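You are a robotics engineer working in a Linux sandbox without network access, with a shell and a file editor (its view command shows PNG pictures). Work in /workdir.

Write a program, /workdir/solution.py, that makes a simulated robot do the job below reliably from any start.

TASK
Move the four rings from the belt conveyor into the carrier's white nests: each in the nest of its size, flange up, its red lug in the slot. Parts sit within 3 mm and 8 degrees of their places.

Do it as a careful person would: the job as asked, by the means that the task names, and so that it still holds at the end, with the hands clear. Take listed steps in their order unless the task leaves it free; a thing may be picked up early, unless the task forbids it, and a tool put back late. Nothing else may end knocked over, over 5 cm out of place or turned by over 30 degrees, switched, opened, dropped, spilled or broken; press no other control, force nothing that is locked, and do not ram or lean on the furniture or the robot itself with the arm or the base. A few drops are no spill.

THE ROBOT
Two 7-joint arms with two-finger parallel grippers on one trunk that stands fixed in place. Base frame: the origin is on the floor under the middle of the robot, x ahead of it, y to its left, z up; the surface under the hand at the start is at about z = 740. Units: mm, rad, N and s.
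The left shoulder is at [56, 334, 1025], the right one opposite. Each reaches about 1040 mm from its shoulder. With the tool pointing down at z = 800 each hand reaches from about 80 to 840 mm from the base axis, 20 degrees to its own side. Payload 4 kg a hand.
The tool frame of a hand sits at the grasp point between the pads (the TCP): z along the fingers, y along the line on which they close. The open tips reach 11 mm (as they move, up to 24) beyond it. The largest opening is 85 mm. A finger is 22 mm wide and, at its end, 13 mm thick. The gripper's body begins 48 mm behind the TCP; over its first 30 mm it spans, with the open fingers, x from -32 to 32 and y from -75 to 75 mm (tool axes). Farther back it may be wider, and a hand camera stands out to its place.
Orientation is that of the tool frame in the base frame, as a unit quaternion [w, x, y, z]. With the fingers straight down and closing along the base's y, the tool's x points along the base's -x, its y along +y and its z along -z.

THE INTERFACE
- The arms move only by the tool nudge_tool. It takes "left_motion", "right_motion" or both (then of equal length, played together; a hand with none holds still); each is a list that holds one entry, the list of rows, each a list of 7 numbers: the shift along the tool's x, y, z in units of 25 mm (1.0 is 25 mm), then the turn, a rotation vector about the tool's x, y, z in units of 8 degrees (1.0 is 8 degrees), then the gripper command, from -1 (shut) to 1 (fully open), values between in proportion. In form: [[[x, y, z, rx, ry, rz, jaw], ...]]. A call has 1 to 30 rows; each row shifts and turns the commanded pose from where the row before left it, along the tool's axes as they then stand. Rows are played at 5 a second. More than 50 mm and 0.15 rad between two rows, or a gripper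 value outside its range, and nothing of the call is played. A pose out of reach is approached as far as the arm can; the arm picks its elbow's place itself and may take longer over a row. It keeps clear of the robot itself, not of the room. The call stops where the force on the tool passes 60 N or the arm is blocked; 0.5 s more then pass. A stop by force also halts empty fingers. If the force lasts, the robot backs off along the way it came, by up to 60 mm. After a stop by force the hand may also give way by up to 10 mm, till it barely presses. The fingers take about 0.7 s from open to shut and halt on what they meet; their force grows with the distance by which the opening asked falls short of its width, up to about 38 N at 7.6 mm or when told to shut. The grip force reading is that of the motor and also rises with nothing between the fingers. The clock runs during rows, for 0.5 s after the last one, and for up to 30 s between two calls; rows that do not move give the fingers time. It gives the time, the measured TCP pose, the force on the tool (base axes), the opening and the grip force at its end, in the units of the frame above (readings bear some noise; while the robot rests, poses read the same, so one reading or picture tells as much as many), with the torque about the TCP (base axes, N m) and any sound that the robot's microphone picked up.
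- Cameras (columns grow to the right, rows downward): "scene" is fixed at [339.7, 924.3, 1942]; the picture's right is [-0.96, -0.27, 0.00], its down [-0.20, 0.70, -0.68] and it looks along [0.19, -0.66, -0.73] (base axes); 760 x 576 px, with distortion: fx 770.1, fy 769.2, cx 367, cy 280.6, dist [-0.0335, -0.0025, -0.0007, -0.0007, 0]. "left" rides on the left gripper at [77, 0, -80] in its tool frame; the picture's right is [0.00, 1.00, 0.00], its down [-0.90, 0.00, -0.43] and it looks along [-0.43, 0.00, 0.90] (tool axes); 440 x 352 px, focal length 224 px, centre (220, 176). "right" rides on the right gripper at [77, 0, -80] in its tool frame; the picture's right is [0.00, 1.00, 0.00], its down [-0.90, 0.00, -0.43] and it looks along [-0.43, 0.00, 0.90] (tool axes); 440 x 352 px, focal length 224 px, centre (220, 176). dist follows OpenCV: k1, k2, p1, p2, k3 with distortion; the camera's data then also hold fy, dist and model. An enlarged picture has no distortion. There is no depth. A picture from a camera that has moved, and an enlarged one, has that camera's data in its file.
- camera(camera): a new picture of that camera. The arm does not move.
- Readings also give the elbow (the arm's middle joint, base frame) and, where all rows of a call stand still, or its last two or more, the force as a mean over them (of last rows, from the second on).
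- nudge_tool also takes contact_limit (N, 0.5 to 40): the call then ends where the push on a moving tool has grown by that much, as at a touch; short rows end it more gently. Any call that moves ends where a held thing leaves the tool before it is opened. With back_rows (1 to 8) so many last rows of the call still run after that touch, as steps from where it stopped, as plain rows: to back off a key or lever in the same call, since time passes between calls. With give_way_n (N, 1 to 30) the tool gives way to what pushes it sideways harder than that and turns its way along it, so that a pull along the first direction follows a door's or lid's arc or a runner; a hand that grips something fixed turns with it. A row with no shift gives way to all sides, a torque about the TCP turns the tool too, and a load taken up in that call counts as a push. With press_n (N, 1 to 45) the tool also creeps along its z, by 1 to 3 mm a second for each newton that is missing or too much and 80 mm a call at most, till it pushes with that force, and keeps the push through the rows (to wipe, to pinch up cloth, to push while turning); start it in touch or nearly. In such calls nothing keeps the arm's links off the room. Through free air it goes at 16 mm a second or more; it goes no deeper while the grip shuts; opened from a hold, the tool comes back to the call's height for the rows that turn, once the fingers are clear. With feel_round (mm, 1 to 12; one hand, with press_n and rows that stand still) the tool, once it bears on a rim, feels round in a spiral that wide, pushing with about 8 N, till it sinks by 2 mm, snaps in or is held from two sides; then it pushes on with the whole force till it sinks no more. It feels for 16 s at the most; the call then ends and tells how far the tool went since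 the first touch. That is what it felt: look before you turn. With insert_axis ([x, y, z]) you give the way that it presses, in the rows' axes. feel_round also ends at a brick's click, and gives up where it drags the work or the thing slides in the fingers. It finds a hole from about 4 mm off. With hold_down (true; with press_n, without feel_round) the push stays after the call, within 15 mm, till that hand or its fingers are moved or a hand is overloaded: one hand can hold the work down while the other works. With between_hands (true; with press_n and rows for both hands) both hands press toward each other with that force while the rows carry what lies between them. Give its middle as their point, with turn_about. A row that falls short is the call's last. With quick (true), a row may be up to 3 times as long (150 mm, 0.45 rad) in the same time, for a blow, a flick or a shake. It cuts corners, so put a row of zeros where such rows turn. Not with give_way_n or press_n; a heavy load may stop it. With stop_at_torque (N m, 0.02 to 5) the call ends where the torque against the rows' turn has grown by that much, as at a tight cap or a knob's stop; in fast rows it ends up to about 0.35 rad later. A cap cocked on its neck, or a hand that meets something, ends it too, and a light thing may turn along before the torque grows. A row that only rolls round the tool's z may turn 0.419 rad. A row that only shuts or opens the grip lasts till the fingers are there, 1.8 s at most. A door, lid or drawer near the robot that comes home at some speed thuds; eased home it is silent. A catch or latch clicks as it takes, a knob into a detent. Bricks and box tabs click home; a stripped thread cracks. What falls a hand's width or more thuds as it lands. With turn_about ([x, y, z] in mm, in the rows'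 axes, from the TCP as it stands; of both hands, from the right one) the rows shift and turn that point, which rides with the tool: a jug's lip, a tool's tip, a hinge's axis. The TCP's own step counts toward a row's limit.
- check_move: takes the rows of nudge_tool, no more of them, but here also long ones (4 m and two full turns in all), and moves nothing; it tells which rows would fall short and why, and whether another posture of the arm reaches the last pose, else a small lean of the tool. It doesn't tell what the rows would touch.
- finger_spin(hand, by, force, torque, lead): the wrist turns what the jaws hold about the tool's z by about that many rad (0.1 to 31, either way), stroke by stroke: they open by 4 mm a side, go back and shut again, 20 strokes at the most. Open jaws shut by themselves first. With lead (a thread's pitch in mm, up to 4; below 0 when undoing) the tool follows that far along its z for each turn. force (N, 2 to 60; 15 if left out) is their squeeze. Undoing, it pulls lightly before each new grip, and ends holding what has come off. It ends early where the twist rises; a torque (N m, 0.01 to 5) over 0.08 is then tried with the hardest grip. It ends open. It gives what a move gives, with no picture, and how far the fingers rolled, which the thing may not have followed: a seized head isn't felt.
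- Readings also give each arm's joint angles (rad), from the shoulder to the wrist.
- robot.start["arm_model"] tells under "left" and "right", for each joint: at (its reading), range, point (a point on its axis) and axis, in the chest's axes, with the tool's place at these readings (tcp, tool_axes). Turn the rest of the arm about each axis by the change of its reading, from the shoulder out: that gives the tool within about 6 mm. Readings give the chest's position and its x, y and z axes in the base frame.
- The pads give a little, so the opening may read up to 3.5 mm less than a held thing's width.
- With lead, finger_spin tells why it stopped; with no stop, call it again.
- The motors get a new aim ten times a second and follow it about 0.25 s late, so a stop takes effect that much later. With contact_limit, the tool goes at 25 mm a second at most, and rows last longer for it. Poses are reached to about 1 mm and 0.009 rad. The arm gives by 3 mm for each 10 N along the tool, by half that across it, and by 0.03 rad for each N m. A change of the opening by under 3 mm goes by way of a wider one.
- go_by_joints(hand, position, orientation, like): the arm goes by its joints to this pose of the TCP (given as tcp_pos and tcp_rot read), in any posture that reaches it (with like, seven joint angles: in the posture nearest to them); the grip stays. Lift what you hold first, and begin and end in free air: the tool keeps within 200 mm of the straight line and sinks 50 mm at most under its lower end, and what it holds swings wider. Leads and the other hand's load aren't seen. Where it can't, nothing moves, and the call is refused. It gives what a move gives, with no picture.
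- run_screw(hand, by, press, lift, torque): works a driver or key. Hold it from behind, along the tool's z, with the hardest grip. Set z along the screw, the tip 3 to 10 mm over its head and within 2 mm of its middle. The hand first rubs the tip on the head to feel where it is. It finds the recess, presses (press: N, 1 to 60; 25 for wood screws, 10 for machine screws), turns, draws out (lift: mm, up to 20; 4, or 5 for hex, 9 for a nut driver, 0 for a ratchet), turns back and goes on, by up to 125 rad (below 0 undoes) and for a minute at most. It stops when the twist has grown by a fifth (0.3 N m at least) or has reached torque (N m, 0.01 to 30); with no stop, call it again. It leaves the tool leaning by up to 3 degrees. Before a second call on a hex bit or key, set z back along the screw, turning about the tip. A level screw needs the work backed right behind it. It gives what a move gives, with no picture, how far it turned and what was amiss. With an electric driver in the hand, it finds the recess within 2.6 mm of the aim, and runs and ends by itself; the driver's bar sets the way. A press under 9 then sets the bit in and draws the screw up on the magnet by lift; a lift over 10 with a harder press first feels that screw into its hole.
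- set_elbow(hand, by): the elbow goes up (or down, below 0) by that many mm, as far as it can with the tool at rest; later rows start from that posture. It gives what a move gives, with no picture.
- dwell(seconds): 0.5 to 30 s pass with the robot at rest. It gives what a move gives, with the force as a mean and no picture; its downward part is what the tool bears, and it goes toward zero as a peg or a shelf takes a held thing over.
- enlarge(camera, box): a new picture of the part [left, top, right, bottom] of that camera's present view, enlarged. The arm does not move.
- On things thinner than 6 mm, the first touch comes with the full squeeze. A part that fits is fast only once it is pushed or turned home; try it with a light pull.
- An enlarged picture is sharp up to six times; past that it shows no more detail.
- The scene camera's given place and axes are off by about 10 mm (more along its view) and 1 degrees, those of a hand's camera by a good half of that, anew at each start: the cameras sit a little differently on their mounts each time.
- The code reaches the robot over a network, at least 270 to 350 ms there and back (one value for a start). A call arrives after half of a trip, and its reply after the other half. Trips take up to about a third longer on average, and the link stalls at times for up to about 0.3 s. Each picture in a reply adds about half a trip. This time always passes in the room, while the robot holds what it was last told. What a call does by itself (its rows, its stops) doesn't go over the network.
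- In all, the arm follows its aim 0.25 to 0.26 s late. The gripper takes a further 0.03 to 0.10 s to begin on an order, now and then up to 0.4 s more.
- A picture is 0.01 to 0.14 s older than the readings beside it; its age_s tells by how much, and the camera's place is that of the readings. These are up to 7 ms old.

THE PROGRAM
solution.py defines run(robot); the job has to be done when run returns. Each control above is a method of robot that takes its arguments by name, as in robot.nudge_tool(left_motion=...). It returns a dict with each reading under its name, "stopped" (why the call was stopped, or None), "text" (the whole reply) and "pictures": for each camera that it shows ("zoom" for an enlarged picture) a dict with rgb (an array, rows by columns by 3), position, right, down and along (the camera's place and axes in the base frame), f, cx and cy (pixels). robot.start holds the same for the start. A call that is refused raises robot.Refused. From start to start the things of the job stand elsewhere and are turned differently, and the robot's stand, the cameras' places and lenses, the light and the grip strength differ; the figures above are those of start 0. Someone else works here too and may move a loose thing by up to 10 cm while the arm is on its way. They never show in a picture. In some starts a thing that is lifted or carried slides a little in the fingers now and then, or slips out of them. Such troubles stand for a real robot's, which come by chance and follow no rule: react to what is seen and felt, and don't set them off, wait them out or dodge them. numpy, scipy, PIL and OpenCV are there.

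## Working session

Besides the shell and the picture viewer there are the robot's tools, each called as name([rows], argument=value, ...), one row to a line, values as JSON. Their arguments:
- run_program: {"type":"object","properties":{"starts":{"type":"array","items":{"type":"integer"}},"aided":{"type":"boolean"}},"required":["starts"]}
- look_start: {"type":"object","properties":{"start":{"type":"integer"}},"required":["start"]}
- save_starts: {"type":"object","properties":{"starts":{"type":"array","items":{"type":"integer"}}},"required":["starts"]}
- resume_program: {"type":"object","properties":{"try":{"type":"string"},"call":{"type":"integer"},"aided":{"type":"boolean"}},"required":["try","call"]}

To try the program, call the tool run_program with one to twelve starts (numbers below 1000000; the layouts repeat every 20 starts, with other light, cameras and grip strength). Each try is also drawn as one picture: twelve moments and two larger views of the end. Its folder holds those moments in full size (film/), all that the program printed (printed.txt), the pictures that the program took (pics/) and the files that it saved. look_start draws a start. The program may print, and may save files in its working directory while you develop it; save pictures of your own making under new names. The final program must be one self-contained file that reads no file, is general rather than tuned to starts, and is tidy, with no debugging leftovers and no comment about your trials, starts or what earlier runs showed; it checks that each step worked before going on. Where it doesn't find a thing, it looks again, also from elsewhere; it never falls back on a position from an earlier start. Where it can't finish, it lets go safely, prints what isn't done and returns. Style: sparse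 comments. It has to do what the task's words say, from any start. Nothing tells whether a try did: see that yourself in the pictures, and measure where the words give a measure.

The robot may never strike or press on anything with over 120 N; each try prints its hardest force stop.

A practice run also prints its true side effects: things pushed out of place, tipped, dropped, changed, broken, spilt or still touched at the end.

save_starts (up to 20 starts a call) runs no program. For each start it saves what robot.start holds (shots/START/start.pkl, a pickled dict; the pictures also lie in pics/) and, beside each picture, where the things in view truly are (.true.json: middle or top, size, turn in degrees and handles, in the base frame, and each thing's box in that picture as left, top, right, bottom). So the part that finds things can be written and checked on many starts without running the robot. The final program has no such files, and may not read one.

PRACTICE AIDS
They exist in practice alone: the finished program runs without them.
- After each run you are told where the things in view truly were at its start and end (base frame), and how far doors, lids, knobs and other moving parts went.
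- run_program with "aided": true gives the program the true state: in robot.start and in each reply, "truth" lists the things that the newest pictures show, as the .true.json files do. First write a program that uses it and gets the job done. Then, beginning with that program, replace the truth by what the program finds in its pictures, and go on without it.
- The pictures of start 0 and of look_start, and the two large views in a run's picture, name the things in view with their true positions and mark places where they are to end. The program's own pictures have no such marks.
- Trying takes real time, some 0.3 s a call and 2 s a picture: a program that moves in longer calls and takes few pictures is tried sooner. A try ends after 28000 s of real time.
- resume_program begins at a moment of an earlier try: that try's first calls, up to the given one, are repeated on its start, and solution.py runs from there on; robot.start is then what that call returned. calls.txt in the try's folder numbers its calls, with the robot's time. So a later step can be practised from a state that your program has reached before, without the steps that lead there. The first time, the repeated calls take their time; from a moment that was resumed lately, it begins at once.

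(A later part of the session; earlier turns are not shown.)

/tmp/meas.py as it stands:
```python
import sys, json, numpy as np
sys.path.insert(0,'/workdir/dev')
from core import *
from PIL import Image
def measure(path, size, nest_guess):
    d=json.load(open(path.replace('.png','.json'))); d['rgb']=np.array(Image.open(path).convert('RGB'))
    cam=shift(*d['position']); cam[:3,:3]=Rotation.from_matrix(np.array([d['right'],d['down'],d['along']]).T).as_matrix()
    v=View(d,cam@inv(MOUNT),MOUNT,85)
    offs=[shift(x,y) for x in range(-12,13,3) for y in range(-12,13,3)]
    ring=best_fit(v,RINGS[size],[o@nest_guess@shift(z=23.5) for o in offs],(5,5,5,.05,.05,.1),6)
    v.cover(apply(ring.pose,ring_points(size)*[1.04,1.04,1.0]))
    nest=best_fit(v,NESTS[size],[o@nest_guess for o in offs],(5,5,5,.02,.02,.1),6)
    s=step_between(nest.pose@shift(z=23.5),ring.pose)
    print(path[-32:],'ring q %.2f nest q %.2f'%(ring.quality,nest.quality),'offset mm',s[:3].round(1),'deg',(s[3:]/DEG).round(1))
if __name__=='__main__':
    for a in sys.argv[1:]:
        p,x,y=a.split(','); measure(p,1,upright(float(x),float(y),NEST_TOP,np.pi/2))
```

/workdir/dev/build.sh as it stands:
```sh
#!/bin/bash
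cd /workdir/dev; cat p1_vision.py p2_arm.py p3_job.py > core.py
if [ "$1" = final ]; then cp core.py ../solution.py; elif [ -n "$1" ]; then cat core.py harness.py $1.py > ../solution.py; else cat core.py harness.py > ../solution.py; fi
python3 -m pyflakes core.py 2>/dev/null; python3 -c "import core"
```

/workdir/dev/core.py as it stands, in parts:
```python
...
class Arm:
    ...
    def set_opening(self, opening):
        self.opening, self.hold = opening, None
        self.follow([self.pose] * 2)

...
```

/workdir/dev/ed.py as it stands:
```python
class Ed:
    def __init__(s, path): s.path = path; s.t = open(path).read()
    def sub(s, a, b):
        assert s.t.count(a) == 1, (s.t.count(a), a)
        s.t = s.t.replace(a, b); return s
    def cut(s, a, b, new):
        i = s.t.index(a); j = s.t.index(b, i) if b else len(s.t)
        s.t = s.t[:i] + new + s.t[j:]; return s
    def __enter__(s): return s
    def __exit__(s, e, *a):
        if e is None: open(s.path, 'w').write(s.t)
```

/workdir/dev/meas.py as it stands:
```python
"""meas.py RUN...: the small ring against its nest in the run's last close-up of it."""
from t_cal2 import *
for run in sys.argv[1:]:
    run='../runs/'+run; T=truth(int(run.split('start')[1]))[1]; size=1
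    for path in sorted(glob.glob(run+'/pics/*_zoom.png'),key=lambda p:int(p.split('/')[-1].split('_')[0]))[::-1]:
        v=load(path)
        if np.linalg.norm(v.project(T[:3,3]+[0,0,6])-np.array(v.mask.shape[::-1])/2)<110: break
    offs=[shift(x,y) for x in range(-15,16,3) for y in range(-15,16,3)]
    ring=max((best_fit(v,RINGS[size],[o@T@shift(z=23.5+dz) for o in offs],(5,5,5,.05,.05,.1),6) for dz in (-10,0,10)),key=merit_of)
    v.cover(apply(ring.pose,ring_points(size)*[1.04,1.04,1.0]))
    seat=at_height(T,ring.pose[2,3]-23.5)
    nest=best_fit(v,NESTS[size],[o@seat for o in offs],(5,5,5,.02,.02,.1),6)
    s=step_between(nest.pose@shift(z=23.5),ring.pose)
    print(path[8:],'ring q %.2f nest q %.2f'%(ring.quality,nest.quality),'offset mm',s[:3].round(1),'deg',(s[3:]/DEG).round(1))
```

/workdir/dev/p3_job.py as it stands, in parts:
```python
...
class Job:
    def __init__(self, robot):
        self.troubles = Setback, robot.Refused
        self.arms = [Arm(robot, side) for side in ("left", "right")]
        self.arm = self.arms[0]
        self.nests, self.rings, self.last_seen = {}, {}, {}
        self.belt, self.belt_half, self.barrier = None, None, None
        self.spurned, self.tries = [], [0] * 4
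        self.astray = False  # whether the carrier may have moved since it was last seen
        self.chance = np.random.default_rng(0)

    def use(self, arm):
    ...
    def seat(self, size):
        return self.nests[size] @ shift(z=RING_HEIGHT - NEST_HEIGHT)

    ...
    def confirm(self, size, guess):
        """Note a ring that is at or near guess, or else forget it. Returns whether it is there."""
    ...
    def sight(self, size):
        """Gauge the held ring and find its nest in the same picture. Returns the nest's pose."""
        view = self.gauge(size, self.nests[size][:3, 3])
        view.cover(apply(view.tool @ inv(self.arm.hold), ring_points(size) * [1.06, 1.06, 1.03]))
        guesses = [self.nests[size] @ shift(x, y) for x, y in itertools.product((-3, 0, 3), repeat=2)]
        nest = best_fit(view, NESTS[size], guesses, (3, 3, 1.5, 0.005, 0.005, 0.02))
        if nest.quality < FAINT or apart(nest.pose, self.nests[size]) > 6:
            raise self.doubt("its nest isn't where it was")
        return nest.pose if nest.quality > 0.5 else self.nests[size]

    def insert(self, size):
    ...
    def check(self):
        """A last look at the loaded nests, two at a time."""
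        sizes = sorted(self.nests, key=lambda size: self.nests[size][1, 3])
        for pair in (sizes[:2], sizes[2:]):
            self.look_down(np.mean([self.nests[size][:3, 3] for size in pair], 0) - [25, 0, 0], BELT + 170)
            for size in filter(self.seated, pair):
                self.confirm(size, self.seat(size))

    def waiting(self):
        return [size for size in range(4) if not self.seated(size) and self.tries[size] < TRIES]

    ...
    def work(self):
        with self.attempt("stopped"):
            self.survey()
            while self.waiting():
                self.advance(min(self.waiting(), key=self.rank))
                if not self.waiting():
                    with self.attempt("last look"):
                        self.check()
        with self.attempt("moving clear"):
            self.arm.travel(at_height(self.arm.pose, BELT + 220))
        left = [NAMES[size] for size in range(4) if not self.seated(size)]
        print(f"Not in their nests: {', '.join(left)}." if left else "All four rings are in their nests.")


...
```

```bash
cd /workdir/runs; sed -n '/^\[379\] advance ->/,$p' 036_start601/log.txt | grep -E "locate|level|zoom|confirm" | cut -c1-250 | head -50; sed -n '/^\[320\] pick\.\.\./,/^\[379\] advance ->/p' 036_start601/log.txt | grep -E "locate" | cut -c1-200
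```

```text
   #151 zoom [('smallest', [407.0, 150.0, 769.0], -1.0, 0), ('small lu', [406.0, -49.0, 769.0], 90.0, 0), ('large lu', [405.0, 249.0, 769.0], -91.0, 0), ('largest ', [404.0, 51.0, 769.0], -180.0, 0)]
[391] locate R54 -> q0.93(404.9,-49.9,783.4 yaw 89.7 tilt 0.3)c[404.9 -49.9 766.4] (0.4s)
[391] level -> (404.9,-49.9,783.4 yaw 89.7 tilt 0.3) (0.2s)
[391] confirm -> True (0.7s)
   #152 zoom [('smallest', [407.0, 150.0, 769.0], -1.0, 0), ('small lu', [406.0, -49.0, 769.0], 90.0, 0), ('large lu', [405.0, 249.0, 769.0], -91.0, 0), ('largest ', [404.0, 51.0, 769.0], -180.0, 0)]
[391] locate R55 -> q0.86(404.7,51.3,784.1 yaw 180.0 tilt 0.5)c[404.8  51.4 767.1] (0.4s)
[391] level -> (404.7,51.3,784.1 yaw 180.0 tilt 0.5) (0.1s)
[391] confirm -> True (0.5s)
   #156 zoom [('smallest', [407.0, 150.0, 769.0], -1.0, 0), ('small lu', [406.0, -49.0, 769.0], 90.0, 0), ('large lu', [405.0, 249.0, 769.0], -91.0, 0), ('largest ', [404.0, 51.0, 769.0], -180.0, 0)]
[401] locate R56 -> q0.84(404.9,149.8,782.8 yaw -1.0 tilt 13.6)c[405.3 145.9 766.3] (0.2s)
[401] level -> (404.9,149.8,782.8 yaw -1.0 tilt 13.6) (0.0s)
[401] confirm -> True (0.2s)
   #157 zoom [('smallest', [407.0, 150.0, 769.0], -1.0, 0), ('small lu', [406.0, -49.0, 769.0], 90.0, 0), ('large lu', [405.0, 249.0, 769.0], -91.0, 0), ('largest ', [404.0, 51.0, 769.0], -180.0, 0)]
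[401] locate R57 -> q0.84(404.0,251.7,786.5 yaw -89.9 tilt 0.4)c[404.  251.8 769.5] (0.2s)
[401] level -> (404.0,252.0,786.0 yaw -90.2 tilt 0.0) (0.1s)
[401] confirm -> True (0.3s)
   #161 zoom [('smallest', [407.0, 150.0, 769.0], -1.0, 0), ('small lu', [406.0, -49.0, 769.0], 90.0, 0), ('large lu', [405.0, 249.0, 769.0], -91.0, 0), ('largest ', [404.0, 51.0, 769.0], -180.0, 0)]
[413] locate R58 -> q0.89(403.9,151.0,784.0 yaw 0.4 tilt 2.2)c[403.3 151.1 767. ] (7.8s)
[413] level -> (403.9,151.0,784.0 yaw 0.4 tilt 2.2) (0.2s)
[413] confirm -> True (8.1s)
   #164 zoom [('smallest', [407.0, 150.0, 769.0], -1.0, 0), ('small lu', [406.0, -49.0, 769.0], 90.0, 0), ('large lu', [405.0, 249.0, 769.0], -91.0, 0), ('largest ', [404.0, 51.0, 769.0], -180.0, 0)]
[426] locate R59 -> q0.92(404.4,-50.1,784.7 yaw 89.4 tilt 0.2)c[404.4 -50.2 767.7] (0.4s)
[426] level -> (404.1,-49.8,786.0 yaw 89.2 tilt 0.0) (0.1s)
[426] confirm -> True (0.6s)
   #165 zoom [('smallest', [407.0, 150.0, 769.0], -1.0, 0), ('small lu', [406.0, -49.0, 769.0], 90.0, 0), ('large lu', [405.0, 249.0, 769.0], -91.0, 0), ('largest ', [404.0, 51.0, 769.0], -180.0, 0)]
[426] locate R60 -> q0.87(404.2,51.0,785.9 yaw -179.9 tilt 0.4)c[404.3  51.1 768.9] (0.4s)
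[426] level -> (404.3,51.0,786.0 yaw -179.8 tilt 0.0) (0.1s)
[426] confirm -> True (0.5s)
   #169 zoom [('smallest', [407.0, 150.0, 769.0], -1.0, 0), ('small lu', [406.0, -49.0, 769.0], 90.0, 0), ('large lu', [405.0, 249.0, 769.0], -91.0, 0), ('largest ', [404.0, 51.0, 769.0], -180.0, 0)]
[436] locate R61 -> q0.85(404.8,149.6,781.3 yaw -1.1 tilt 13.5)c[405.1 145.6 764.8] (0.3s)
[436] level -> (404.8,149.6,781.3 yaw -1.1 tilt 13.5) (0.0s)
[436] confirm -> True (0.4s)
   #170 zoom [('smallest', [407.0, 150.0, 769.0], -1.0, 0), ('small lu', [406.0, -49.0, 769.0], 90.0, 0), ('large lu', [405.0, 249.0, 769.0], -91.0, 0), ('largest ', [404.0, 51.0, 769.0], -180.0, 0)]
[436] locate R62 -> q0.84(404.2,251.2,785.4 yaw -89.5 tilt 0.3)c[404.2 251.3 768.5] (0.4s)
[436] level -> (404.1,251.0,786.0 yaw -90.2 tilt 0.0) (0.1s)
[436] confirm -> True (0.6s)
   #174 zoom [('smallest', [407.0, 150.0, 769.0], -1.0, 0), ('small lu', [406.0, -49.0, 769.0], 90.0, 0), ('large lu', [405.0, 249.0, 769.0], -91.0, 0), ('largest ', [404.0, 51.0, 769.0], -180.0, 0)]
[447] locate R63 -> q0.92(404.8,150.7,784.7 yaw 0.1 tilt 1.7)c[404.4 150.8 767.7] (7.8s)
[447] level -> (405.3,150.3,786.0 yaw -0.4 tilt 0.0) (0.1s)
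[447] confirm -> True (8.0s)
   #177 zoom [('smallest', [407.0, 150.0, 769.0], -1.0, 0), ('small lu', [406.0, -49.0, 769.0], 90.0, 0), ('large lu', [405.0, 249.0, 769.0], -91.0, 0), ('largest ', [404.0, 51.0, 769.0], -180.0, 0)]
[460] locate R64 -> q0.91(404.4,-51.2,785.5 yaw 89.4 tilt 0.2)c[404.4 -51.3 768.5] (0.3s)
[460] level -> (404.3,-51.1,786.0 yaw 89.3 tilt 0.0) (0.1s)
[460] confirm -> True (0.5s)
   #178 zoom [('smallest', [407.0, 150.0, 769.0], -1.0, 0), ('small lu', [406.0, -49.0, 769.0], 90.0, 0), ('large lu', [405.0, 249.0, 769.0], -91.0, 0), ('largest ', [404.0, 51.0, 769.0], -180.0, 0)]
[460] locate R65 -> q0.84(404.4,49.9,786.3 yaw 179.8 tilt 0.5)c[404.5  50.1 769.3] (0.3s)
[460] level -> (404.5,50.1,786.0 yaw -180.0 tilt 0.0) (0.1s)
[460] confirm -> True (0.4s)
   #182 zoom [('smallest', [407.0, 150.0, 769.0], -1.0, 0), ('small lu', [406.0, -49.0, 769.0], 90.0, 0), ('large lu', [405.0, 249.0, 769.0], -91.0, 0), ('largest ', [404.0, 51.0, 769.0], -180.0, 0)]
[471] locate R66 -> q0.84(405.7,149.3,781.8 yaw -0.9 tilt 13.6)c[406.3 145.3 765.3] (0.4s)
[331] locate R46 -> q0.85(569.9,191.6,834.3 yaw -90.5 tilt 0.6)c[569.9 191.8 817.3] (0.4s)
[335] locate R47 -> q0.80(570.7,191.3,850.3 yaw -90.1 tilt 0.2)c[570.6 191.4 833.3] (7.4s)
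[355] locate R48 -> q0.84(405.5,50.1,813.5 yaw -179.7 tilt 0.1)c[405.5  50.1 796.5] (0.4s)
[358] locate R49 -> q0.86(404.5,49.1,801.8 yaw -179.6 tilt 0.1)c[404.5  49.1 784.8] (0.4s)
[360] locate R50 -> q0.87(404.0,49.6,802.2 yaw -179.7 tilt 0.1)c[404.   49.6 785.2] (0.4s)
[362] locate R51 -> q0.88(404.4,50.0,801.9 yaw -179.6 tilt 0.1)c[404.5  50.  784.9] (0.4s)
[367] locate R52 -> q0.81(405.5,49.8,785.0 yaw -179.6 tilt 0.4)c[405.6  49.8 768. ] (8.1s)
[379] locate R53 -> q0.82(404.7,50.0,786.5 yaw -178.9 tilt 0.3)c[404.8  50.1 769.5] (0.4s)
```

```bash
cd /workdir/dev
cat > /tmp/e2.py <<'EOF'
import sys; sys.path.insert(0,'/workdir/dev')
from ed import Ed
with Ed('/workdir/dev/p3_job.py') as e:
    e.sub('''        return nest.pose if nest.quality > 0.5 else self.nests[size]
''', '''        return nest.pose
''')
    e.sub('''        self.astray = False  # whether the carrier may have moved since it was last seen
''', '''        self.astray = False  # whether the carrier may have moved since it was last seen
        self.checked = False  # whether the nests were looked over since a ring was last let go
''')
    e.sub('''        arm = self.arm
        arm.set_opening(max(arm.width + 14, 30))
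''', '''        arm, self.checked = self.arm, False
        arm.set_opening(max(arm.width + 14, 30))
''')
    e.sub('''                self.confirm(size, self.seat(size))
''', '''                self.confirm(size, self.seat(size))
        self.checked = True
''')
    e.sub('''                if not self.waiting():
''', '''                if not self.waiting() and not self.checked:
''')
EOF
python3 /tmp/e2.py; ./build.sh drop
```

```text
(no output)
```

run_program(starts=[608,609,610,611,612,613,614,615], aided=true)

```text
start 608: the program ran to its end; ended at 680 s after 260 calls; force stops 0; side effects: none; picture: runs/037_start608/film.png
truly, at the start (base frame, mm): smallest lugged ring middle [702.0, -268.0, 817.0], turned -178.0 degrees; small lugged ring middle [709.0, 43.0, 817.0], turned -25.0 degrees; large lugged ring middle [724.0, -46.0, 817.0], turned -25.0 degrees; largest lugged ring middle [725.0, 283.0, 817.0], turned -73.0 degrees; nest carrier middle [555.0, 50.0, 751.0], turned -90.0 degrees
truly, at the end (base frame, mm): smallest lugged ring middle [557.0, 100.0, 769.0], turned 0.0 degrees; small lugged ring middle [556.0, -98.0, 769.0], turned 91.0 degrees; large lugged ring middle [555.0, 199.0, 769.0], turned -90.0 degrees; largest lugged ring middle [554.0, 0.0, 769.0], turned 180.0 degrees; nest carrier middle [555.0, 50.0, 751.0], turned -90.0 degrees
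[92] smallest ring: TEST DROP
[275] small ring: TEST DROP
[412] large ring: TEST DROP
[599] largest ring: TEST DROP
[679] All four rings are in their nests.

start 609: the program ran to its end; ended at 728 s after 268 calls; force stops 0; side effects: none; picture: runs/037_start609/film.png
truly, at the start (base frame, mm): smallest lugged ring middle [591.0, -174.0, 817.0], turned -51.0 degrees; small lugged ring middle [554.0, 294.0, 817.0], turned -161.0 degrees; large lugged ring middle [571.0, -56.0, 817.0], turned -82.0 degrees; largest lugged ring middle [574.0, 138.0, 817.0], turned -50.0 degrees; nest carrier middle [405.0, 0.0, 751.0], turned -90.0 degrees; two-way radio middle [830.0, -200.0, 832.0], turned -80.0 degrees; leaflet middle [852.0, 173.0, 873.0], turned -90.0 degrees
truly, at the end (base frame, mm): smallest lugged ring middle [407.0, 50.0, 769.0], turned 0.0 degrees; small lugged ring middle [405.0, -148.0, 769.0], turned 89.0 degrees; large lugged ring middle [405.0, 149.0, 769.0], turned -90.0 degrees; largest lugged ring middle [403.0, -50.0, 769.0], turned 179.0 degrees; nest carrier middle [405.0, 0.0, 751.0], turned -90.0 degrees
[125] smallest ring: TEST DROP
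[171] smallest ring: its nest isn't where it was
[276] small ring: TEST DROP
[502] large ring: TEST DROP
[630] largest ring: TEST DROP
[728] All four rings are in their nests.

start 610: the program ran to its end; ended at 731 s after 276 calls; force stops 0; side effects: none; picture: runs/037_start610/film.png
truly, at the start (base frame, mm): smallest lugged ring middle [666.0, -196.0, 817.0], turned 168.0 degrees; small lugged ring middle [651.0, 175.0, 817.0], turned -19.0 degrees; large lugged ring middle [678.0, -36.0, 817.0], turned 127.0 degrees; largest lugged ring middle [681.0, 273.0, 817.0], turned 54.0 degrees; nest carrier middle [505.0, 0.0, 751.0], turned -90.0 degrees
truly, at the end (base frame, mm): smallest lugged ring middle [507.0, 50.0, 769.0], turned -1.0 degrees; small lugged ring middle [505.0, -149.0, 769.0], turned 90.0 degrees; large lugged ring middle [505.0, 148.0, 769.0], turned -90.0 degrees; largest lugged ring middle [503.0, -50.0, 769.0], turned 180.0 degrees; nest carrier middle [505.0, 0.0, 751.0], turned -90.0 degrees
[73] smallest ring: it is no longer where it was
[114] smallest ring: TEST DROP
[308] small ring: TEST DROP
[541] large ring: TEST DROP
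[646] largest ring: TEST DROP
[731] All four rings are in their nests.

start 611: the program ran to its end; ended at 1059 s after 406 calls; force stops 0; side effects: none; picture: runs/037_start611/film.png
truly, at the start (base frame, mm): smallest lugged ring middle [721.0, -413.0, 817.0], turned 7.0 degrees; small lugged ring middle [729.0, 76.0, 817.0], turned -150.0 degrees; large lugged ring middle [722.0, -279.0, 817.0], turned -73.0 degrees; largest lugged ring middle [719.0, -55.0, 817.0], turned -69.0 degrees; nest carrier middle [555.0, -100.0, 751.0], turned -90.0 degrees
truly, at the end (base frame, mm): smallest lugged ring middle [556.0, -49.0, 769.0], turned 1.0 degrees; small lugged ring middle [555.0, -248.0, 769.0], turned 90.0 degrees; large lugged ring middle [555.0, 48.0, 769.0], turned -90.0 degrees; largest lugged ring middle [553.0, -150.0, 769.0], turned -180.0 degrees; nest carrier middle [555.0, -100.0, 751.0], turned -90.0 degrees
[86] smallest ring: TEST DROP
[142] smallest ring: it slipped out of the fingers
[277] smallest ring: it slipped out of the fingers
[339] smallest ring: it slipped out of the fingers
[368] smallest ring: it is no longer where it was
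[410] small ring: TEST DROP
[455] small ring: it slipped out of the fingers
[565] large ring: TEST DROP
[668] largest ring: TEST DROP
[715] largest ring: its nest isn't where it was
[760] largest ring: the fingers met something on their way down
[894] smallest ring: it slipped out of the fingers
[1059] All four rings are in their nests.

start 612: the program ran to its end; ended at 767 s after 263 calls; force stops 0; side effects: none; picture: runs/037_start612/film.png
truly, at the start (base frame, mm): smallest lugged ring middle [639.0, -289.0, 817.0], turned -154.0 degrees; small lugged ring middle [601.0, 119.0, 817.0], turned 25.0 degrees; large lugged ring middle [626.0, -195.0, 817.0], turned -18.0 degrees; largest lugged ring middle [633.0, -79.0, 818.0], turned 25.0 degrees; leaflet middle [823.0, 103.0, 873.0], turned -100.0 degrees; nest carrier middle [455.0, -100.0, 751.0], turned -90.0 degrees; two-way radio middle [880.0, -300.0, 832.0], turned -80.0 degrees
truly, at the end (base frame, mm): smallest lugged ring middle [456.0, -49.0, 769.0], turned 0.0 degrees; small lugged ring middle [456.0, -249.0, 769.0], turned 90.0 degrees; large lugged ring middle [456.0, 49.0, 769.0], turned -92.0 degrees; largest lugged ring middle [454.0, -151.0, 769.0], turned 180.0 degrees; nest carrier middle [455.0, -100.0, 751.0], turned -90.0 degrees
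[107] smallest ring: TEST DROP
[227] small ring: TEST DROP
[426] large ring: TEST DROP
[674] largest ring: TEST DROP
[767] All four rings are in their nests.

start 613: the program ran to its end; ended at 576 s after 217 calls; force stops 0; side effects: none; picture: runs/037_start613/film.png
truly, at the start (base frame, mm): smallest lugged ring middle [559.0, -158.0, 817.0], turned -175.0 degrees; small lugged ring middle [564.0, 188.0, 817.0], turned 133.0 degrees; large lugged ring middle [552.0, -83.0, 817.0], turned 138.0 degrees; largest lugged ring middle [569.0, 82.0, 817.0], turned 110.0 degrees; leaflet middle [819.0, 138.0, 873.0], turned -95.0 degrees; nest carrier middle [405.0, 0.0, 751.0], turned -90.0 degrees
truly, at the end (base frame, mm): smallest lugged ring middle [407.0, 51.0, 769.0], turned 0.0 degrees; small lugged ring middle [405.0, -148.0, 769.0], turned 88.0 degrees; large lugged ring middle [405.0, 148.0, 769.0], turned -90.0 degrees; largest lugged ring middle [404.0, -50.0, 769.0], turned -180.0 degrees; nest carrier middle [405.0, 0.0, 751.0], turned -90.0 degrees
[70] smallest ring: it is no longer where it was
[115] smallest ring: TEST DROP
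[198] small ring: TEST DROP
[352] large ring: TEST DROP
[473] largest ring: TEST DROP
[576] All four rings are in their nests.

start 614: the program ran to its end; ended at 948 s after 298 calls; force stops 0; side effects: none; picture: runs/037_start614/film.png
truly, at the start (base frame, mm): smallest lugged ring middle [631.0, -375.0, 817.0], turned -28.0 degrees; small lugged ring middle [611.0, 259.0, 817.0], turned -103.0 degrees; large lugged ring middle [636.0, -219.0, 817.0], turned -173.0 degrees; largest lugged ring middle [619.0, -54.0, 817.0], turned -52.0 degrees; nest carrier middle [455.0, -50.0, 751.0], turned -90.0 degrees; leaflet middle [841.0, 88.0, 873.0], turned -83.0 degrees
truly, at the end (base frame, mm): smallest lugged ring middle [457.0, 0.0, 769.0], turned 0.0 degrees; large lugged ring middle [455.0, 98.0, 769.0], turned -90.0 degrees; largest lugged ring middle [453.0, -100.0, 769.0], turned -180.0 degrees; nest carrier middle [455.0, -50.0, 751.0], turned -90.0 degrees
[86] smallest ring: TEST DROP
[310] small ring: TEST DROP
[404] small ring: it isn't where it was put down
[610] large ring: TEST DROP
[746] largest ring: TEST DROP
[947] All four rings are in their nests.

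start 615: the program ran to its end; ended at 1466 s after 440 calls; force stops 0; side effects: none; picture: runs/037_start615/film.png
truly, at the start (base frame, mm): smallest lugged ring middle [551.0, -382.0, 817.0], turned 160.0 degrees; small lugged ring middle [569.0, 100.0, 817.0], turned -168.0 degrees; large lugged ring middle [555.0, -148.0, 817.0], turned -150.0 degrees; largest lugged ring middle [579.0, -33.0, 817.0], turned 148.0 degrees; nest carrier middle [405.0, -50.0, 751.0], turned -90.0 degrees; leaflet middle [782.0, 181.0, 873.0], turned -93.0 degrees; two-way radio middle [830.0, -250.0, 832.0], turned -80.0 degrees
truly, at the end (base frame, mm): smallest lugged ring middle [406.0, 0.0, 769.0], turned 2.0 degrees; small lugged ring middle [407.0, -198.0, 769.0], turned 90.0 degrees; large lugged ring middle [405.0, 98.0, 769.0], turned -91.0 degrees; largest lugged ring middle [405.0, -99.0, 769.0], turned 180.0 degrees; nest carrier middle [406.0, -50.0, 751.0], turned -90.0 degrees
[93] smallest ring: TEST DROP
[330] smallest ring: it is no longer where it was
[468] small ring: it slides in the fingers
[546] small ring: TEST DROP
[586] small ring: it slipped out of the fingers
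[708] large ring: TEST DROP
[762] large ring: it slipped out of the fingers
[907] largest ring: TEST DROP
[980] smallest ring: the fingers can't get at it
[1039] smallest ring: the fingers can't get at it
[1154] smallest ring: the fingers can't get at it
[1466] All four rings are in their nests.
```

```bash
cd /workdir/runs; (cd ../dev; python3 meas.py 037_start614); cat 037_start6*/log.txt | grep NESTQ | awk '{b=int($8/10)*10; q[b]=q[b]" "$2"/"$4} END{for(k in q) print k": "q[k]}' | sort -n | cut -c1-1200; for r in 037_start609 037_start611; do grep -B12 "its nest isn't" $r/log.txt | grep -E "NESTQ|zoom|locate|way" | cut -c1-260 | head -6; done
```

```text
037_start614/pics/336_zoom.png ring q 0.79 nest q 0.47 offset mm [-0.9 -0.6 -0.9] deg [-0.2 -0.1  2.7]
0:  0.66/0.8 0.61/0.4 0.60/0.9 0.59/1.4 0.70/0.1 0.69/0.1 0.65/1.2 0.61/1.1 0.52/1.0 0.61/1.1 0.66/0.7 0.50/0.1 0.48/0.5 0.66/1.0 0.62/0.3 0.60/0.3 0.65/0.5 0.55/0.1 0.64/1.2 0.52/1.3 0.55/1.3 0.47/1.2 0.66/0.6 0.59/0.3 0.58/0.5 0.66/0.5 0.61/0.4 0.66/1.7 0.56/1.5 0.61/1.8 0.60/1.4 0.59/1.2 0.54/1.6 0.52/1.2 0.63/0.3 0.52/0.6 0.70/2.6 0.59/1.6 0.56/1.3 0.67/1.0 0.56/1.4 0.60/1.3 0.74/0.7 0.58/0.4 0.61/0.4 0.60/0.7 0.55/1.1 0.66/0.6 0.59/0.5 0.57/0.5 0.67/0.7 0.56/1.2 0.59/0.9 0.58/0.6 0.54/1.0 0.52/0.6 0.66/0.8 0.60/0.7 0.61/1.5 0.56/1.2 0.53/1.3 0.60/0.7 0.58/0.9 0.51/1.0 0.66/1.7 0.58/1.7 0.64/1.9 0.48/1.6 0.54/2.4 0.65/0.8 0.54/0.1 0.66/1.4 0.57/1.2 0.59/0.8 0.59/2.7 0.57/2.4 0.56/1.1 0.50/1.2
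10:  0.68/0.9 0.70/0.5 0.70/0.4 0.72/0.2 0.85/0.9
20:  0.00/0.0 0.81/0.8 0.75/0.2 0.75/0.6 0.74/0.5 0.75/0.7 0.73/1.2 0.75/1.0
30:  0.00/0.0 0.90/2.2 0.72/2.1 0.72/1.8 0.72/1.3
   #63 zoom [('smallest', [416.0, 15.0, 788.0], -11.0, 62), ('small lu', [554.0, 294.0, 817.0], -161.0, 0), ('large lu', [571.0, -56.0, 817.0], -82.0, 0), ('largest ', [574.0, 138.0, 817.0], -50.0, 0)]
[166] locate R24 -> q0.89(421.5,28.4,796.5 yaw 6.1 tilt 61.4)c[414.3  15.3 788.4] (0.3s)
[166] way -> ((), (400.0,44.1,800.8 yaw 45.7 tilt 150.3), [12 items]) (0.1s)
   #66 zoom [('smallest', [407.0, 50.0, 804.0], 0.0, 0), ('small lu', [554.0, 294.0, 817.0], -161.0, 0), ('large lu', [571.0, -56.0, 817.0], -82.0, 0), ('largest ', [574.0, 138.0, 817.0], -50.0, 0)]
[171] locate R25 -> q0.88(405.6,51.2,821.1 yaw 0.5 tilt 0.6)c[405.4  51.1 804.1] (0.3s)
NESTQ 0.00 off 0.0 size 0 lean 30
   #264 zoom [('smallest', [694.0, -148.0, 817.0], 164.0, 84), ('small lu', [555.0, -248.0, 769.0], 90.0, 0), ('large lu', [555.0, 48.0, 769.0], -90.0, 0), ('largest ', [620.0, -96.0, 784.0], 60.0, 30)]
[706] locate R87 -> q0.92(626.3,-97.8,798.0 yaw 55.9 tilt 30.6)c[617.6 -97.8 783.4] (0.3s)
[706] way -> ((), (555.9,-152.9,790.0 yaw 124.4 tilt 154.3), [25 items]) (0.1s)
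   #267 zoom [('smallest', [694.0, -148.0, 817.0], 164.0, 84), ('small lu', [555.0, -248.0, 769.0], 90.0, 0), ('large lu', [555.0, 48.0, 769.0], -90.0, 0), ('largest ', [552.0, -150.0, 803.0], 180.0, 1)]
[715] locate R88 -> q0.91(553.9,-150.3,820.5 yaw 179.9 tilt 0.5)c[ 554.  -150.2  803.5] (0.3s)
NESTQ 0.00 off 0.0 size 3 lean 26
```

```bash
cd /workdir/dev; sed -i "s/its nest isn't where it was/its nest isn't to be seen/" p3_job.py; ./build.sh; cat ../runs/031_start5213/printed.txt ../runs/031_start5234/printed.txt
```

```text
smallest ring: it slipped out of the fingers
smallest ring: it isn't between the fingers
smallest ring: it can't be made out between the fingers
smallest ring: it can't be made out between the fingers
smallest ring: it isn't between the fingers
All four rings are in their nests.
smallest ring: it is no longer where it was
smallest ring: it slipped out of the fingers
smallest ring: it slipped out of the fingers
smallest ring: it slipped out of the fingers
smallest ring: it isn't between the fingers
small ring: it slipped out of the fingers
large ring: it slipped out of the fingers
smallest ring: it isn't between the fingers
smallest ring: it isn't between the fingers
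smallest ring: it isn't between the fingers
smallest ring: it isn't between the fingers
smallest ring: it isn't between the fingers
All four rings are in their nests.
```

run_program(starts=[5213,5234,5045], aided=true)

```text
start 5213: the program ran to its end; ended at 391 s after 134 calls; force stops 0; side effects: none; picture: runs/038_start5213/film.png
truly, at the start (base frame, mm): smallest lugged ring middle [559.0, -158.0, 817.0], turned -175.0 degrees; small lugged ring middle [564.0, 188.0, 817.0], turned 133.0 degrees; large lugged ring middle [552.0, -83.0, 817.0], turned 138.0 degrees; largest lugged ring middle [569.0, 82.0, 817.0], turned 110.0 degrees; nest carrier middle [405.0, 0.0, 751.0], turned -90.0 degrees; leaflet middle [819.0, 138.0, 873.0], turned -95.0 degrees; two-way radio middle [830.0, -200.0, 832.0], turned -80.0 degrees
truly, at the end (base frame, mm): smallest lugged ring middle [407.0, 50.0, 769.0], turned 0.0 degrees; small lugged ring middle [405.0, -149.0, 769.0], turned 91.0 degrees; large lugged ring middle [405.0, 149.0, 769.0], turned -90.0 degrees; largest lugged ring middle [404.0, -50.0, 769.0], turned 179.0 degrees; nest carrier middle [405.0, 0.0, 751.0], turned -90.0 degrees
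[391] All four rings are in their nests.

start 5234: the program ran to its end; ended at 748 s after 260 calls; force stops 0; side effects: none; picture: runs/038_start5234/film.png
truly, at the start (base frame, mm): smallest lugged ring middle [631.0, -375.0, 817.0], turned -28.0 degrees; small lugged ring middle [611.0, 259.0, 817.0], turned -103.0 degrees; large lugged ring middle [636.0, -219.0, 817.0], turned -173.0 degrees; largest lugged ring middle [619.0, -54.0, 817.0], turned -52.0 degrees; nest carrier middle [455.0, -50.0, 751.0], turned -90.0 degrees; leaflet middle [841.0, 88.0, 873.0], turned -83.0 degrees; two-way radio middle [880.0, -250.0, 832.0], turned -80.0 degrees
truly, at the end (base frame, mm): smallest lugged ring middle [456.0, 0.0, 769.0], turned 1.0 degrees; small lugged ring middle [455.0, -199.0, 769.0], turned 91.0 degrees; large lugged ring middle [455.0, 99.0, 769.0], turned -90.0 degrees; largest lugged ring middle [454.0, -100.0, 769.0], turned 180.0 degrees; nest carrier middle [455.0, -50.0, 751.0], turned -90.0 degrees
[90] smallest ring: it slipped out of the fingers
[178] smallest ring: it caught on something
[199] smallest ring: it slipped out of the fingers
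[302] smallest ring: it isn't where it was put down
[362] smallest ring: it is no longer where it was
[748] All four rings are in their nests.

start 5045: the program ran to its end; ended at 292 s after 125 calls; force stops 0; side effects: none; picture: runs/038_start5045/film.png
truly, at the start (base frame, mm): smallest lugged ring middle [596.0, -224.0, 817.0], turned -125.0 degrees; small lugged ring middle [600.0, 125.0, 817.0], turned -87.0 degrees; large lugged ring middle [637.0, -122.0, 817.0], turned 86.0 degrees; largest lugged ring middle [609.0, -27.0, 817.0], turned 129.0 degrees; nest carrier middle [455.0, -50.0, 751.0], turned -90.0 degrees; two-way radio middle [880.0, -250.0, 832.0], turned -80.0 degrees
truly, at the end (base frame, mm): smallest lugged ring middle [457.0, 1.0, 769.0], turned 1.0 degrees; small lugged ring middle [456.0, -198.0, 769.0], turned 90.0 degrees; large lugged ring middle [455.0, 99.0, 769.0], turned -91.0 degrees; largest lugged ring middle [454.0, -99.0, 769.0], turned 180.0 degrees; nest carrier middle [455.0, -50.0, 751.0], turned -90.0 degrees
[292] All four rings are in their nests.
```

```bash
cd /workdir/runs; sed -n '/^\[1[45][0-9]\] pick\.\.\./,/^\[36[0-9]\]/p' 038_start5234/log.txt | sed -E "s/, \('small lu.*//" | cut -c1-250 | head -110
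```

```text
[141] pick... ['0', 'left cost 23.4 w32.0 o60 hold(0.0,14.2,-44.8 yaw -90.0 tilt 48.0) tool(528.6,-218.1,784.0 yaw 2.4 tilt 130.9)']
   #58 l 2r [529.7, -218.8, 796.7] F [0.1, -0.3, 0.1] w 60.2 q [ 1.5  1.2  0.6  1.2  0.5  0.6 -1.7]  
   #59 l 4r [529.1, -217.4, 781.8] F [0.8, -1.0, -0.4] w 60.2 q [ 1.5  1.2  0.6  1.2  0.5  0.6 -1.7] 6 
   #60 zoom [('smallest', [542.0, -220.0, 757.0], -85.0, 180)
[155] locate R22 -> q0.78(542.8,-218.3,740.2 yaw -1.2 tilt 179.3)c[ 542.6 -218.4  757.2] (6.3s)
   #61 l 2r [529.0, -217.2, 782.2] F [-0.1, 0.0, -0.2] w 38.3 q [ 1.5  1.2  0.6  1.2  0.5  0.6 -1.7]  
   #62 l 3r [528.4, -216.1, 798.6] F [-0.5, -0.7, -0.4] w 38.3 q [ 1.5  1.2  0.6  1.2  0.5  0.6 -1.7]  
   #63 zoom [('smallest', [543.0, -215.0, 773.0], -85.0, 180)
[166] locate R23 -> q0.79(543.7,-213.0,753.9 yaw -86.3 tilt 179.6)c[ 543.5 -213.   770.9] (7.6s)
[166] pick -> None (16.1s)
[166] deliver... ['0', '((), (0, 0.21), (1.47, 1.75))']
[166] way -> ((1.47, 1.75), (626.6,70.9,840.7 yaw 80.0 tilt 148.9), [29 items]) (0.3s)
   #65 l 29r [528.7, -217.4, 803.1] F [0.0, 0.1, 0.1] w 38.3 q [ 1.5  1.2  0.6  1.2  0.5  0.6 -1.7] 5 {'stopped': "stopped in row 2 (left hand): the force on the tool changed by as much as was asked; the commanded pose now lies on the row's line, as 
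   #66 l 4r [528.3, -217.4, 822.1] F [1.2, -0.1, -1.1] w 38.3 q [ 1.4  1.1  0.6  1.2  0.5  0.6 -1.6]  
[178] deliver SETBACK it caught on something
>>> smallest ring: it caught on something
   #67 zoom [('smallest', [542.0, -215.0, 796.0], -85.0, 174)
[178] locate R24 -> q0.74(540.7,-213.3,778.1 yaw -85.9 tilt 174.6)c[ 542.3 -213.4  795. ] (7.5s)
[178] deliver... ['0', '((0, 0.21), (1.47, 1.75))']
[178] way -> ((1.47, 1.75), (626.4,69.0,841.8 yaw 80.0 tilt 154.4), [32 items]) (0.2s)
   #69 l 30r [530.1, -10.7, 864.7] F [-0.5, -0.1, -0.2] w 0.0 q [ 0.9  0.8  0.3  1.3 -0.1  1.1 -1.4] 5 {'stopped': 'stopped in row 20 (left hand): the held thing left the tool; the commanded pose is now the measured one', 'stopped in row 20 (left han
[199] deliver SETBACK it slipped out of the fingers
>>> smallest ring: it slipped out of the fingers
[199] shed... ['0']
   #70 l 2r [530.1, -12.3, 865.7] F [0.4, 0.2, 0.0] w 0.0 q [ 0.9  0.8  0.3  1.3 -0.1  1.1 -1.4]  
   #71 l 2r [529.6, -13.8, 880.7] F [0.1, -0.2, 0.5] w 0.0 q [ 0.9  0.8  0.3  1.3 -0.1  1.1 -1.4]  
   #72 l 2r [529.4, -13.7, 880.4] F [0.0, 0.0, -0.2] w 29.9 q [ 0.9  0.8  0.3  1.3 -0.1  1.1 -1.4]  
   #73 l 5r [531.3, -11.8, 928.3] F [-0.2, 0.7, -0.3] w 29.9 q [ 0.9  0.7  0.3  1.2 -0.   1.2 -1.4]  
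[205] shed -> None (0.0s)
   #74 l 16r [401.4, 585.7, 985.7] F [0.6, -0.2, 0.4] w 29.9 q [-0.4  0.3  0.4  1.7 -0.1  1.2  0.6]  
   #75 r 14r [410.9, -49.4, 958.3] F [0.1, -0.3, 0.2] w 85.4 q [ 1.   0.3  0.2  1.9  0.3  0.7 -1. ]  
[214] spot_nests R25 -> [6 items] (1.1s)
   #77 zoom [('smallest', [539.0, -43.0, 757.0], -124.0, 180)
NESTZ 0.98 size 1 (452.8,-199.9,760.8 yaw 89.4 tilt 0.1)
   #78 zoom [('smallest', [539.0, -43.0, 757.0], -124.0, 180)
NESTZ 0.97 size 3 (453.7,-99.9,761.2 yaw 179.6 tilt 0.3)
   #79 zoom [('smallest', [539.0, -43.0, 757.0], -124.0, 180)
NESTZ 0.95 size 3 (453.6,-99.9,761.2 yaw 179.6 tilt 0.3)
   #80 zoom [('smallest', [539.0, -43.0, 757.0], -124.0, 180)
NESTZ 0.97 size 0 (454.6,-0.0,761.8 yaw -0.4 tilt 0.6)
   #81 zoom [('smallest', [539.0, -43.0, 757.0], -124.0, 180)
NESTZ 0.98 size 2 (455.5,100.0,762.2 yaw -90.6 tilt 0.4)
   #82 zoom [('smallest', [539.0, -43.0, 757.0], -124.0, 180)
NESTZ 0.98 size 2 (455.5,100.0,762.2 yaw -90.6 tilt 0.4)
[214] empty_nests -> {1:(452.8,-199.9,760.8 yaw 89.4 tilt 0.1), 3:(453.6,-99.9,761.2 yaw 179.6 tilt 0.3), 0:(454.6,-0.0,761.8 yaw -0.4 tilt 0.6), 2:(455.5,100.0,762.2 yaw -90.6 tilt 0.4)} (1.8s)
[214] follow_carrier -> None (1.9s)
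[214] advance -> None (47.8s)
[214] advance... ['0']
[214] search... ['0']
   #83 r 3r [483.1, -2.2, 937.8] F [0.0, 0.0, 0.3] w 85.4 q [ 0.9  0.5  0.2  1.7  0.2  0.8 -0.9]  
   #85 zoom [('smallest', [539.0, -43.0, 757.0], -124.0, 180)
[220] locate R26 -> q0.99(617.4,-54.3,833.0 yaw -53.0 tilt 0.3)c[617.4 -54.3 816. ] (0.4s)
[220] level -> (617.0,-54.1,834.0 yaw -53.2 tilt 0.0) (0.1s)
[220] confirm -> True (0.5s)
   #86 zoom [('smallest', [539.0, -43.0, 757.0], -124.0, 180)
[220] locate R27 -> q0.87(539.6,-42.8,739.0 yaw -125.8 tilt 179.2)c[539.5 -42.6 756. ] (6.9s)
[220] level -> (539.5,-42.4,740.0 yaw -123.8 tilt 180.0) (0.1s)
[220] hunt R28 -> q0.87(539.5,-42.4,740.0 yaw -123.8 tilt 180.0)c[539.5 -42.4 757. ] (11.1s)
[220] search -> None (11.8s)
[220] advance -> None (11.8s)
[220] advance... ['0']
[220] plan -> left cost 14.5 w32.0 o52 hold(10.0,10.0,-44.8 yaw -135.0 tilt 48.0) tool(525.5,-45.2,784.8 yaw 11.2 tilt 132.0) (1.5s)
   #87 r 15r [404.0, -584.0, 985.8] F [-1.0, 0.8, -0.1] w 85.4 q [-0.3  0.4  0.5  1.7 -0.2  1.2  0.7]  
   #88 l 21r [525.9, -46.3, 812.0] F [-0.6, -0.6, -0.5] w 51.9 q [ 1.6  1.1  0.9  1.7  0.2  0.3 -1.6]  
   #90 zoom [('smallest', [539.0, -43.0, 757.0], -124.0, 180)
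[244] locate R29 -> q0.84(540.0,-40.6,739.6 yaw -125.8 tilt 179.7)c[539.9 -40.6 756.6] (0.4s)
[244] level -> (539.9,-40.7,740.0 yaw -125.9 tilt 180.0) (0.1s)
[244] confirm -> True (0.5s)
[244] plan -> left cost 14.5 w32.0 o52 hold(10.0,10.0,-44.8 yaw -135.0 tilt 48.0) tool(525.8,-42.9,784.8 yaw 9.1 tilt 132.0) (1.3s)
[244] way -> ((1.47, 1.75), (623.4,71.3,840.5 yaw 80.0 tilt 148.0), [28 items]) (0.1s)
[244] pick... ['0', 'left cost 14.5 w32.0 o52 hold(10.0,10.0,-44.8 yaw -135.0 tilt 48.0) tool(525.8,-42.9,784.8 yaw 9.1 tilt 132.0)']
   #92 l 2r [524.3, -44.3, 796.3] F [-0.5, -0.1, 0.1] w 51.9 q [ 1.6  1.1  0.9  1.8  0.2  0.2 -1.6]  
   #93 l 4r [524.9, -41.7, 784.6] F [-0.1, -0.1, -0.1] w 51.9 q [ 1.6  1.1  0.9  1.8  0.2  0.2 -1.6] 6 
   #94 zoom [('smallest', [539.0, -43.0, 757.0], -124.0, 180)
[251] locate R30 -> q0.76(539.8,-41.9,738.9 yaw -125.7 tilt 179.6)c[539.7 -41.9 755.9] (7.3s)
   #95 l 1r [524.5, -43.1, 785.3] F [-0.6, 0.5, 1.7] w 51.9 q [ 1.6  1.1  0.9  1.8  0.2  0.2 -1.6] 6 
   #96 l 2r [524.6, -42.9, 785.4] F [-0.3, -0.4, 0.2] w 31.6 q [ 1.6  1.1  0.9  1.8  0.2  0.2 -1.6]  
   #97 l 3r [526.3, -42.7, 800.8] F [0.1, -0.6, 0.0] w 31.6 q [ 1.6  1.1  0.9  1.8  0.2  0.2 -1.6]  
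   #98 zoom [('smallest', [540.0, -42.0, 774.0], -134.0, 180)
[264] locate R31 -> q0.67(541.1,-40.0,754.8 yaw -125.8 tilt 179.2)c[541.  -40.2 771.8] (7.1s)
[264] pick -> None (16.6s)
[264] deliver... ['0', '((), (0, 0.21), (1.47, 1.75))']
[264] way -> ((1.47, 1.75), (624.7,72.8,841.7 yaw 80.0 tilt 147.5), [27 items]) (0.2s)
   #100 l 27r [626.7, 72.8, 863.7] F [0.4, 0.3, -1.6] w 31.4 q [ 0.3  0.9  0.2  1.2 -0.8  1.2 -1.2] 5 
   #101 zoom [('smallest', [622.0, 47.0, 846.0], -28.0, 103)
[283] locate R32 -> q0.72(617.1,31.1,840.1 yaw -63.3 tilt 103.1)c[620.2  47.3 843.9] (7.5s)
[283] way -> ((1.47, 1.75), (624.9,112.9,841.4 yaw 80.0 tilt 144.4), [5 items]) (0.1s)
   #103 l 5r [624.7, 112.6, 865.5] F [0.8, -0.1, -0.7] w 31.4 q [ 0.2  0.9  0.2  1.2 -0.8  1.3 -1.1] 5 
   #104 l 11r [626.8, 113.1, 838.9] F [-0.5, 0.7, 4.5] w 31.4 q [ 0.2  1.   0.2  1.2 -0.8  1.2 -1. ] 5 
   #105 l 2r [626.7, 113.1, 838.8] F [0.7, -0.5, -0.4] w 45.6 q [ 0.2  1.   0.2  1.2 -0.8  1.2 -1. ]  
   #106 l 5r [624.4, 113.4, 885.5] F [0.6, 0.4, -0.2] w 45.6 q [ 0.2  0.9  0.2  1.2 -0.8  1.3 -1.1]  
   #107 zoom [('smallest', [650.0, 89.0, 817.0], -6.0, 84)
[302] locate R33 -> q0.65(647.9,70.6,819.6 yaw -26.1 tilt 84.4)c[648.9  87.5 818. ] (7.4s)
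[302] level -> (647.9,70.6,819.6 yaw -26.1 tilt 84.4) (0.0s)
[302] confirm -> False (7.5s)
[302] deliver SETBACK it isn't where it was put down
>>> smallest ring: it isn't where it was put down
[302] advance -> None (36.5s)
[302] advance... ['0']
[302] search... ['0']
   #108 l 16r [496.7, 76.3, 938.4] F [-0.6, 0.1, 0.2] w 85.5 q [ 0.9  0.4  0.3  1.8  0.1  0.7 -0.7]  
   #110 zoom [('smallest', [650.0, 89.0, 817.0], -6.0, 84)
[314] locate R34 -> q0.96(617.0,-53.6,833.6 yaw -52.9 tilt 0.2)c[617.1 -53.6 816.6] (0.3s)
[314] level -> (616.9,-53.4,834.0 yaw -52.9 tilt 0.0) (0.1s)
[314] confirm -> True (0.5s)
   #111 zoom [('smallest', [650.0, 89.0, 817.0], -6.0, 84)
[314] locate R35 -> None (5.3s)
   #112 zoom [('smallest', [650.0, 89.0, 817.0], -6.0, 84)
[314] locate R36 -> q0.41(556.9,188.1,809.4 yaw -82.9 tilt 117.0)c[557.2 203.3 817.1] (4.3s)
[314] level -> (556.9,188.1,809.4 yaw -82.9 tilt 117.0) (0.0s)
```

```bash
cd /workdir/dev; ./build.sh final; diff final_v5.py ../solution.py; awk 'length>120' ../solution.py | wc -l
```

```text
444a445,451
> def move_between(old, new):
>     """The level move that best takes the old poses to the new ones."""
>     a, b = (apply_each(np.array(poses), corners((-20, 20), [0], [0])).reshape(-1, 3) for poses in (old, new))
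>     angle = np.angle(np.vdot(*((points - points.mean(0)) @ [1, 1j, 0] for points in (a, b))))
>     return upright(*b.mean(0)[:2], 0, angle) @ shift(*-a.mean(0)[:2])
> 
> 
987a995,996
>         self.astray = False  # whether the carrier may have moved since it was last seen
>         self.checked = False  # whether the nests were looked over since a ring was last let go
1042c1051
<         return apart(seat, pose) < 5.5 and abs(pose[2, 3] - seat[2, 3]) < 5 and angle_between(seat, pose) < 7 * DEG
---
>         return apart(seat, pose) < 7 and abs(pose[2, 3] - seat[2, 3]) < 5 and angle_between(seat, pose) < 7 * DEG
1061a1071,1072
>         if self.astray:
>             blocks.append(Block(self.carrier @ shift(z=RING_HEIGHT), (155, 310)))
1148a1160,1186
>     def empty_nests(self, view):
>         """{size: pose} for the nests that show in a wide picture and hold up to a close look."""
>         found = {}
>         for glimpse, (size, nest) in itertools.product(spot_nests(view), enumerate(NESTS)):
>             if abs(glimpse.midway - nest.midway) < 1.5 and angle_between(glimpse.pose, self.nests[size]) < 44 * DEG:
>                 fit = fit_nest(self.arm.zoom(glimpse.pose[:3, 3], 50), nest, [glimpse.pose])
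>                 if fit.quality > CLEAR:
>                     found[size] = fit.pose
>         return found
> 
>     def follow_carrier(self):
>         """Find the carrier again by its empty nests. If it has moved, so has all that lies on it."""
>         self.astray, carrier = False, self.carrier
>         for place in [carrier[:3, 3]] + self.sweep(carrier[:3, 3]):
>             if seen := self.empty_nests(self.look_down(place)):
>                 break
>         else:
>             raise Setback("no empty nest is to be seen")
>         if all(apart(pose, self.nests[size]) < 2.5 and angle_between(pose, self.nests[size]) < 2 * DEG
>                for size, pose in seen.items()):
>             return
>         move = move_between([self.nests[size] for size in seen], list(seen.values()))
>         self.nests = {size: move @ pose for size, pose in self.nests.items()}
>         for size, pose in self.rings.items():
>             if (abs(apply(inv(carrier) @ pose, MIDDLE)[:2]) < (55, 210)).all():
>                 self.rings[size] = move @ pose
> 
1424a1463,1467
>     def doubt(self, why):
>         """A Setback that calls for a new look at the carrier."""
>         self.astray = True
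>         return Setback(why)
> 
1431c1474,1476
<         return nest.pose if nest.quality > 0.5 and apart(nest.pose, self.nests[size]) < 7 else self.nests[size]
---
>         if nest.quality < FAINT or apart(nest.pose, self.nests[size]) > 6:
>             raise self.doubt("its nest isn't to be seen")
>         return nest.pose
1450c1495
<         raise Setback("it doesn't go into its nest")
---
>         raise self.doubt("it doesn't go into its nest")
1453c1498
<         arm = self.arm
---
>         arm, self.checked = self.arm, False
1462c1507,1509
<             arm.follow(route)
---
>             if arm.follow(route, contact_limit=5):
>                 arm.line(shift(z=20) @ arm.pose, pace=6)
>                 raise self.doubt("it caught on something")
1482a1530,1531
>         else:
>             arm.line(shift(z=15) @ arm.pose, pace=8)
1509a1559,1562
>         if self.astray:
>             self.tries[size] += 2
>             with self.attempt("carrier"):
>                 self.follow_carrier()
1517a1571
>         self.checked = True
1531c1585
<                 if not self.waiting():
---
>                 if not self.waiting() and not self.checked:
0
```

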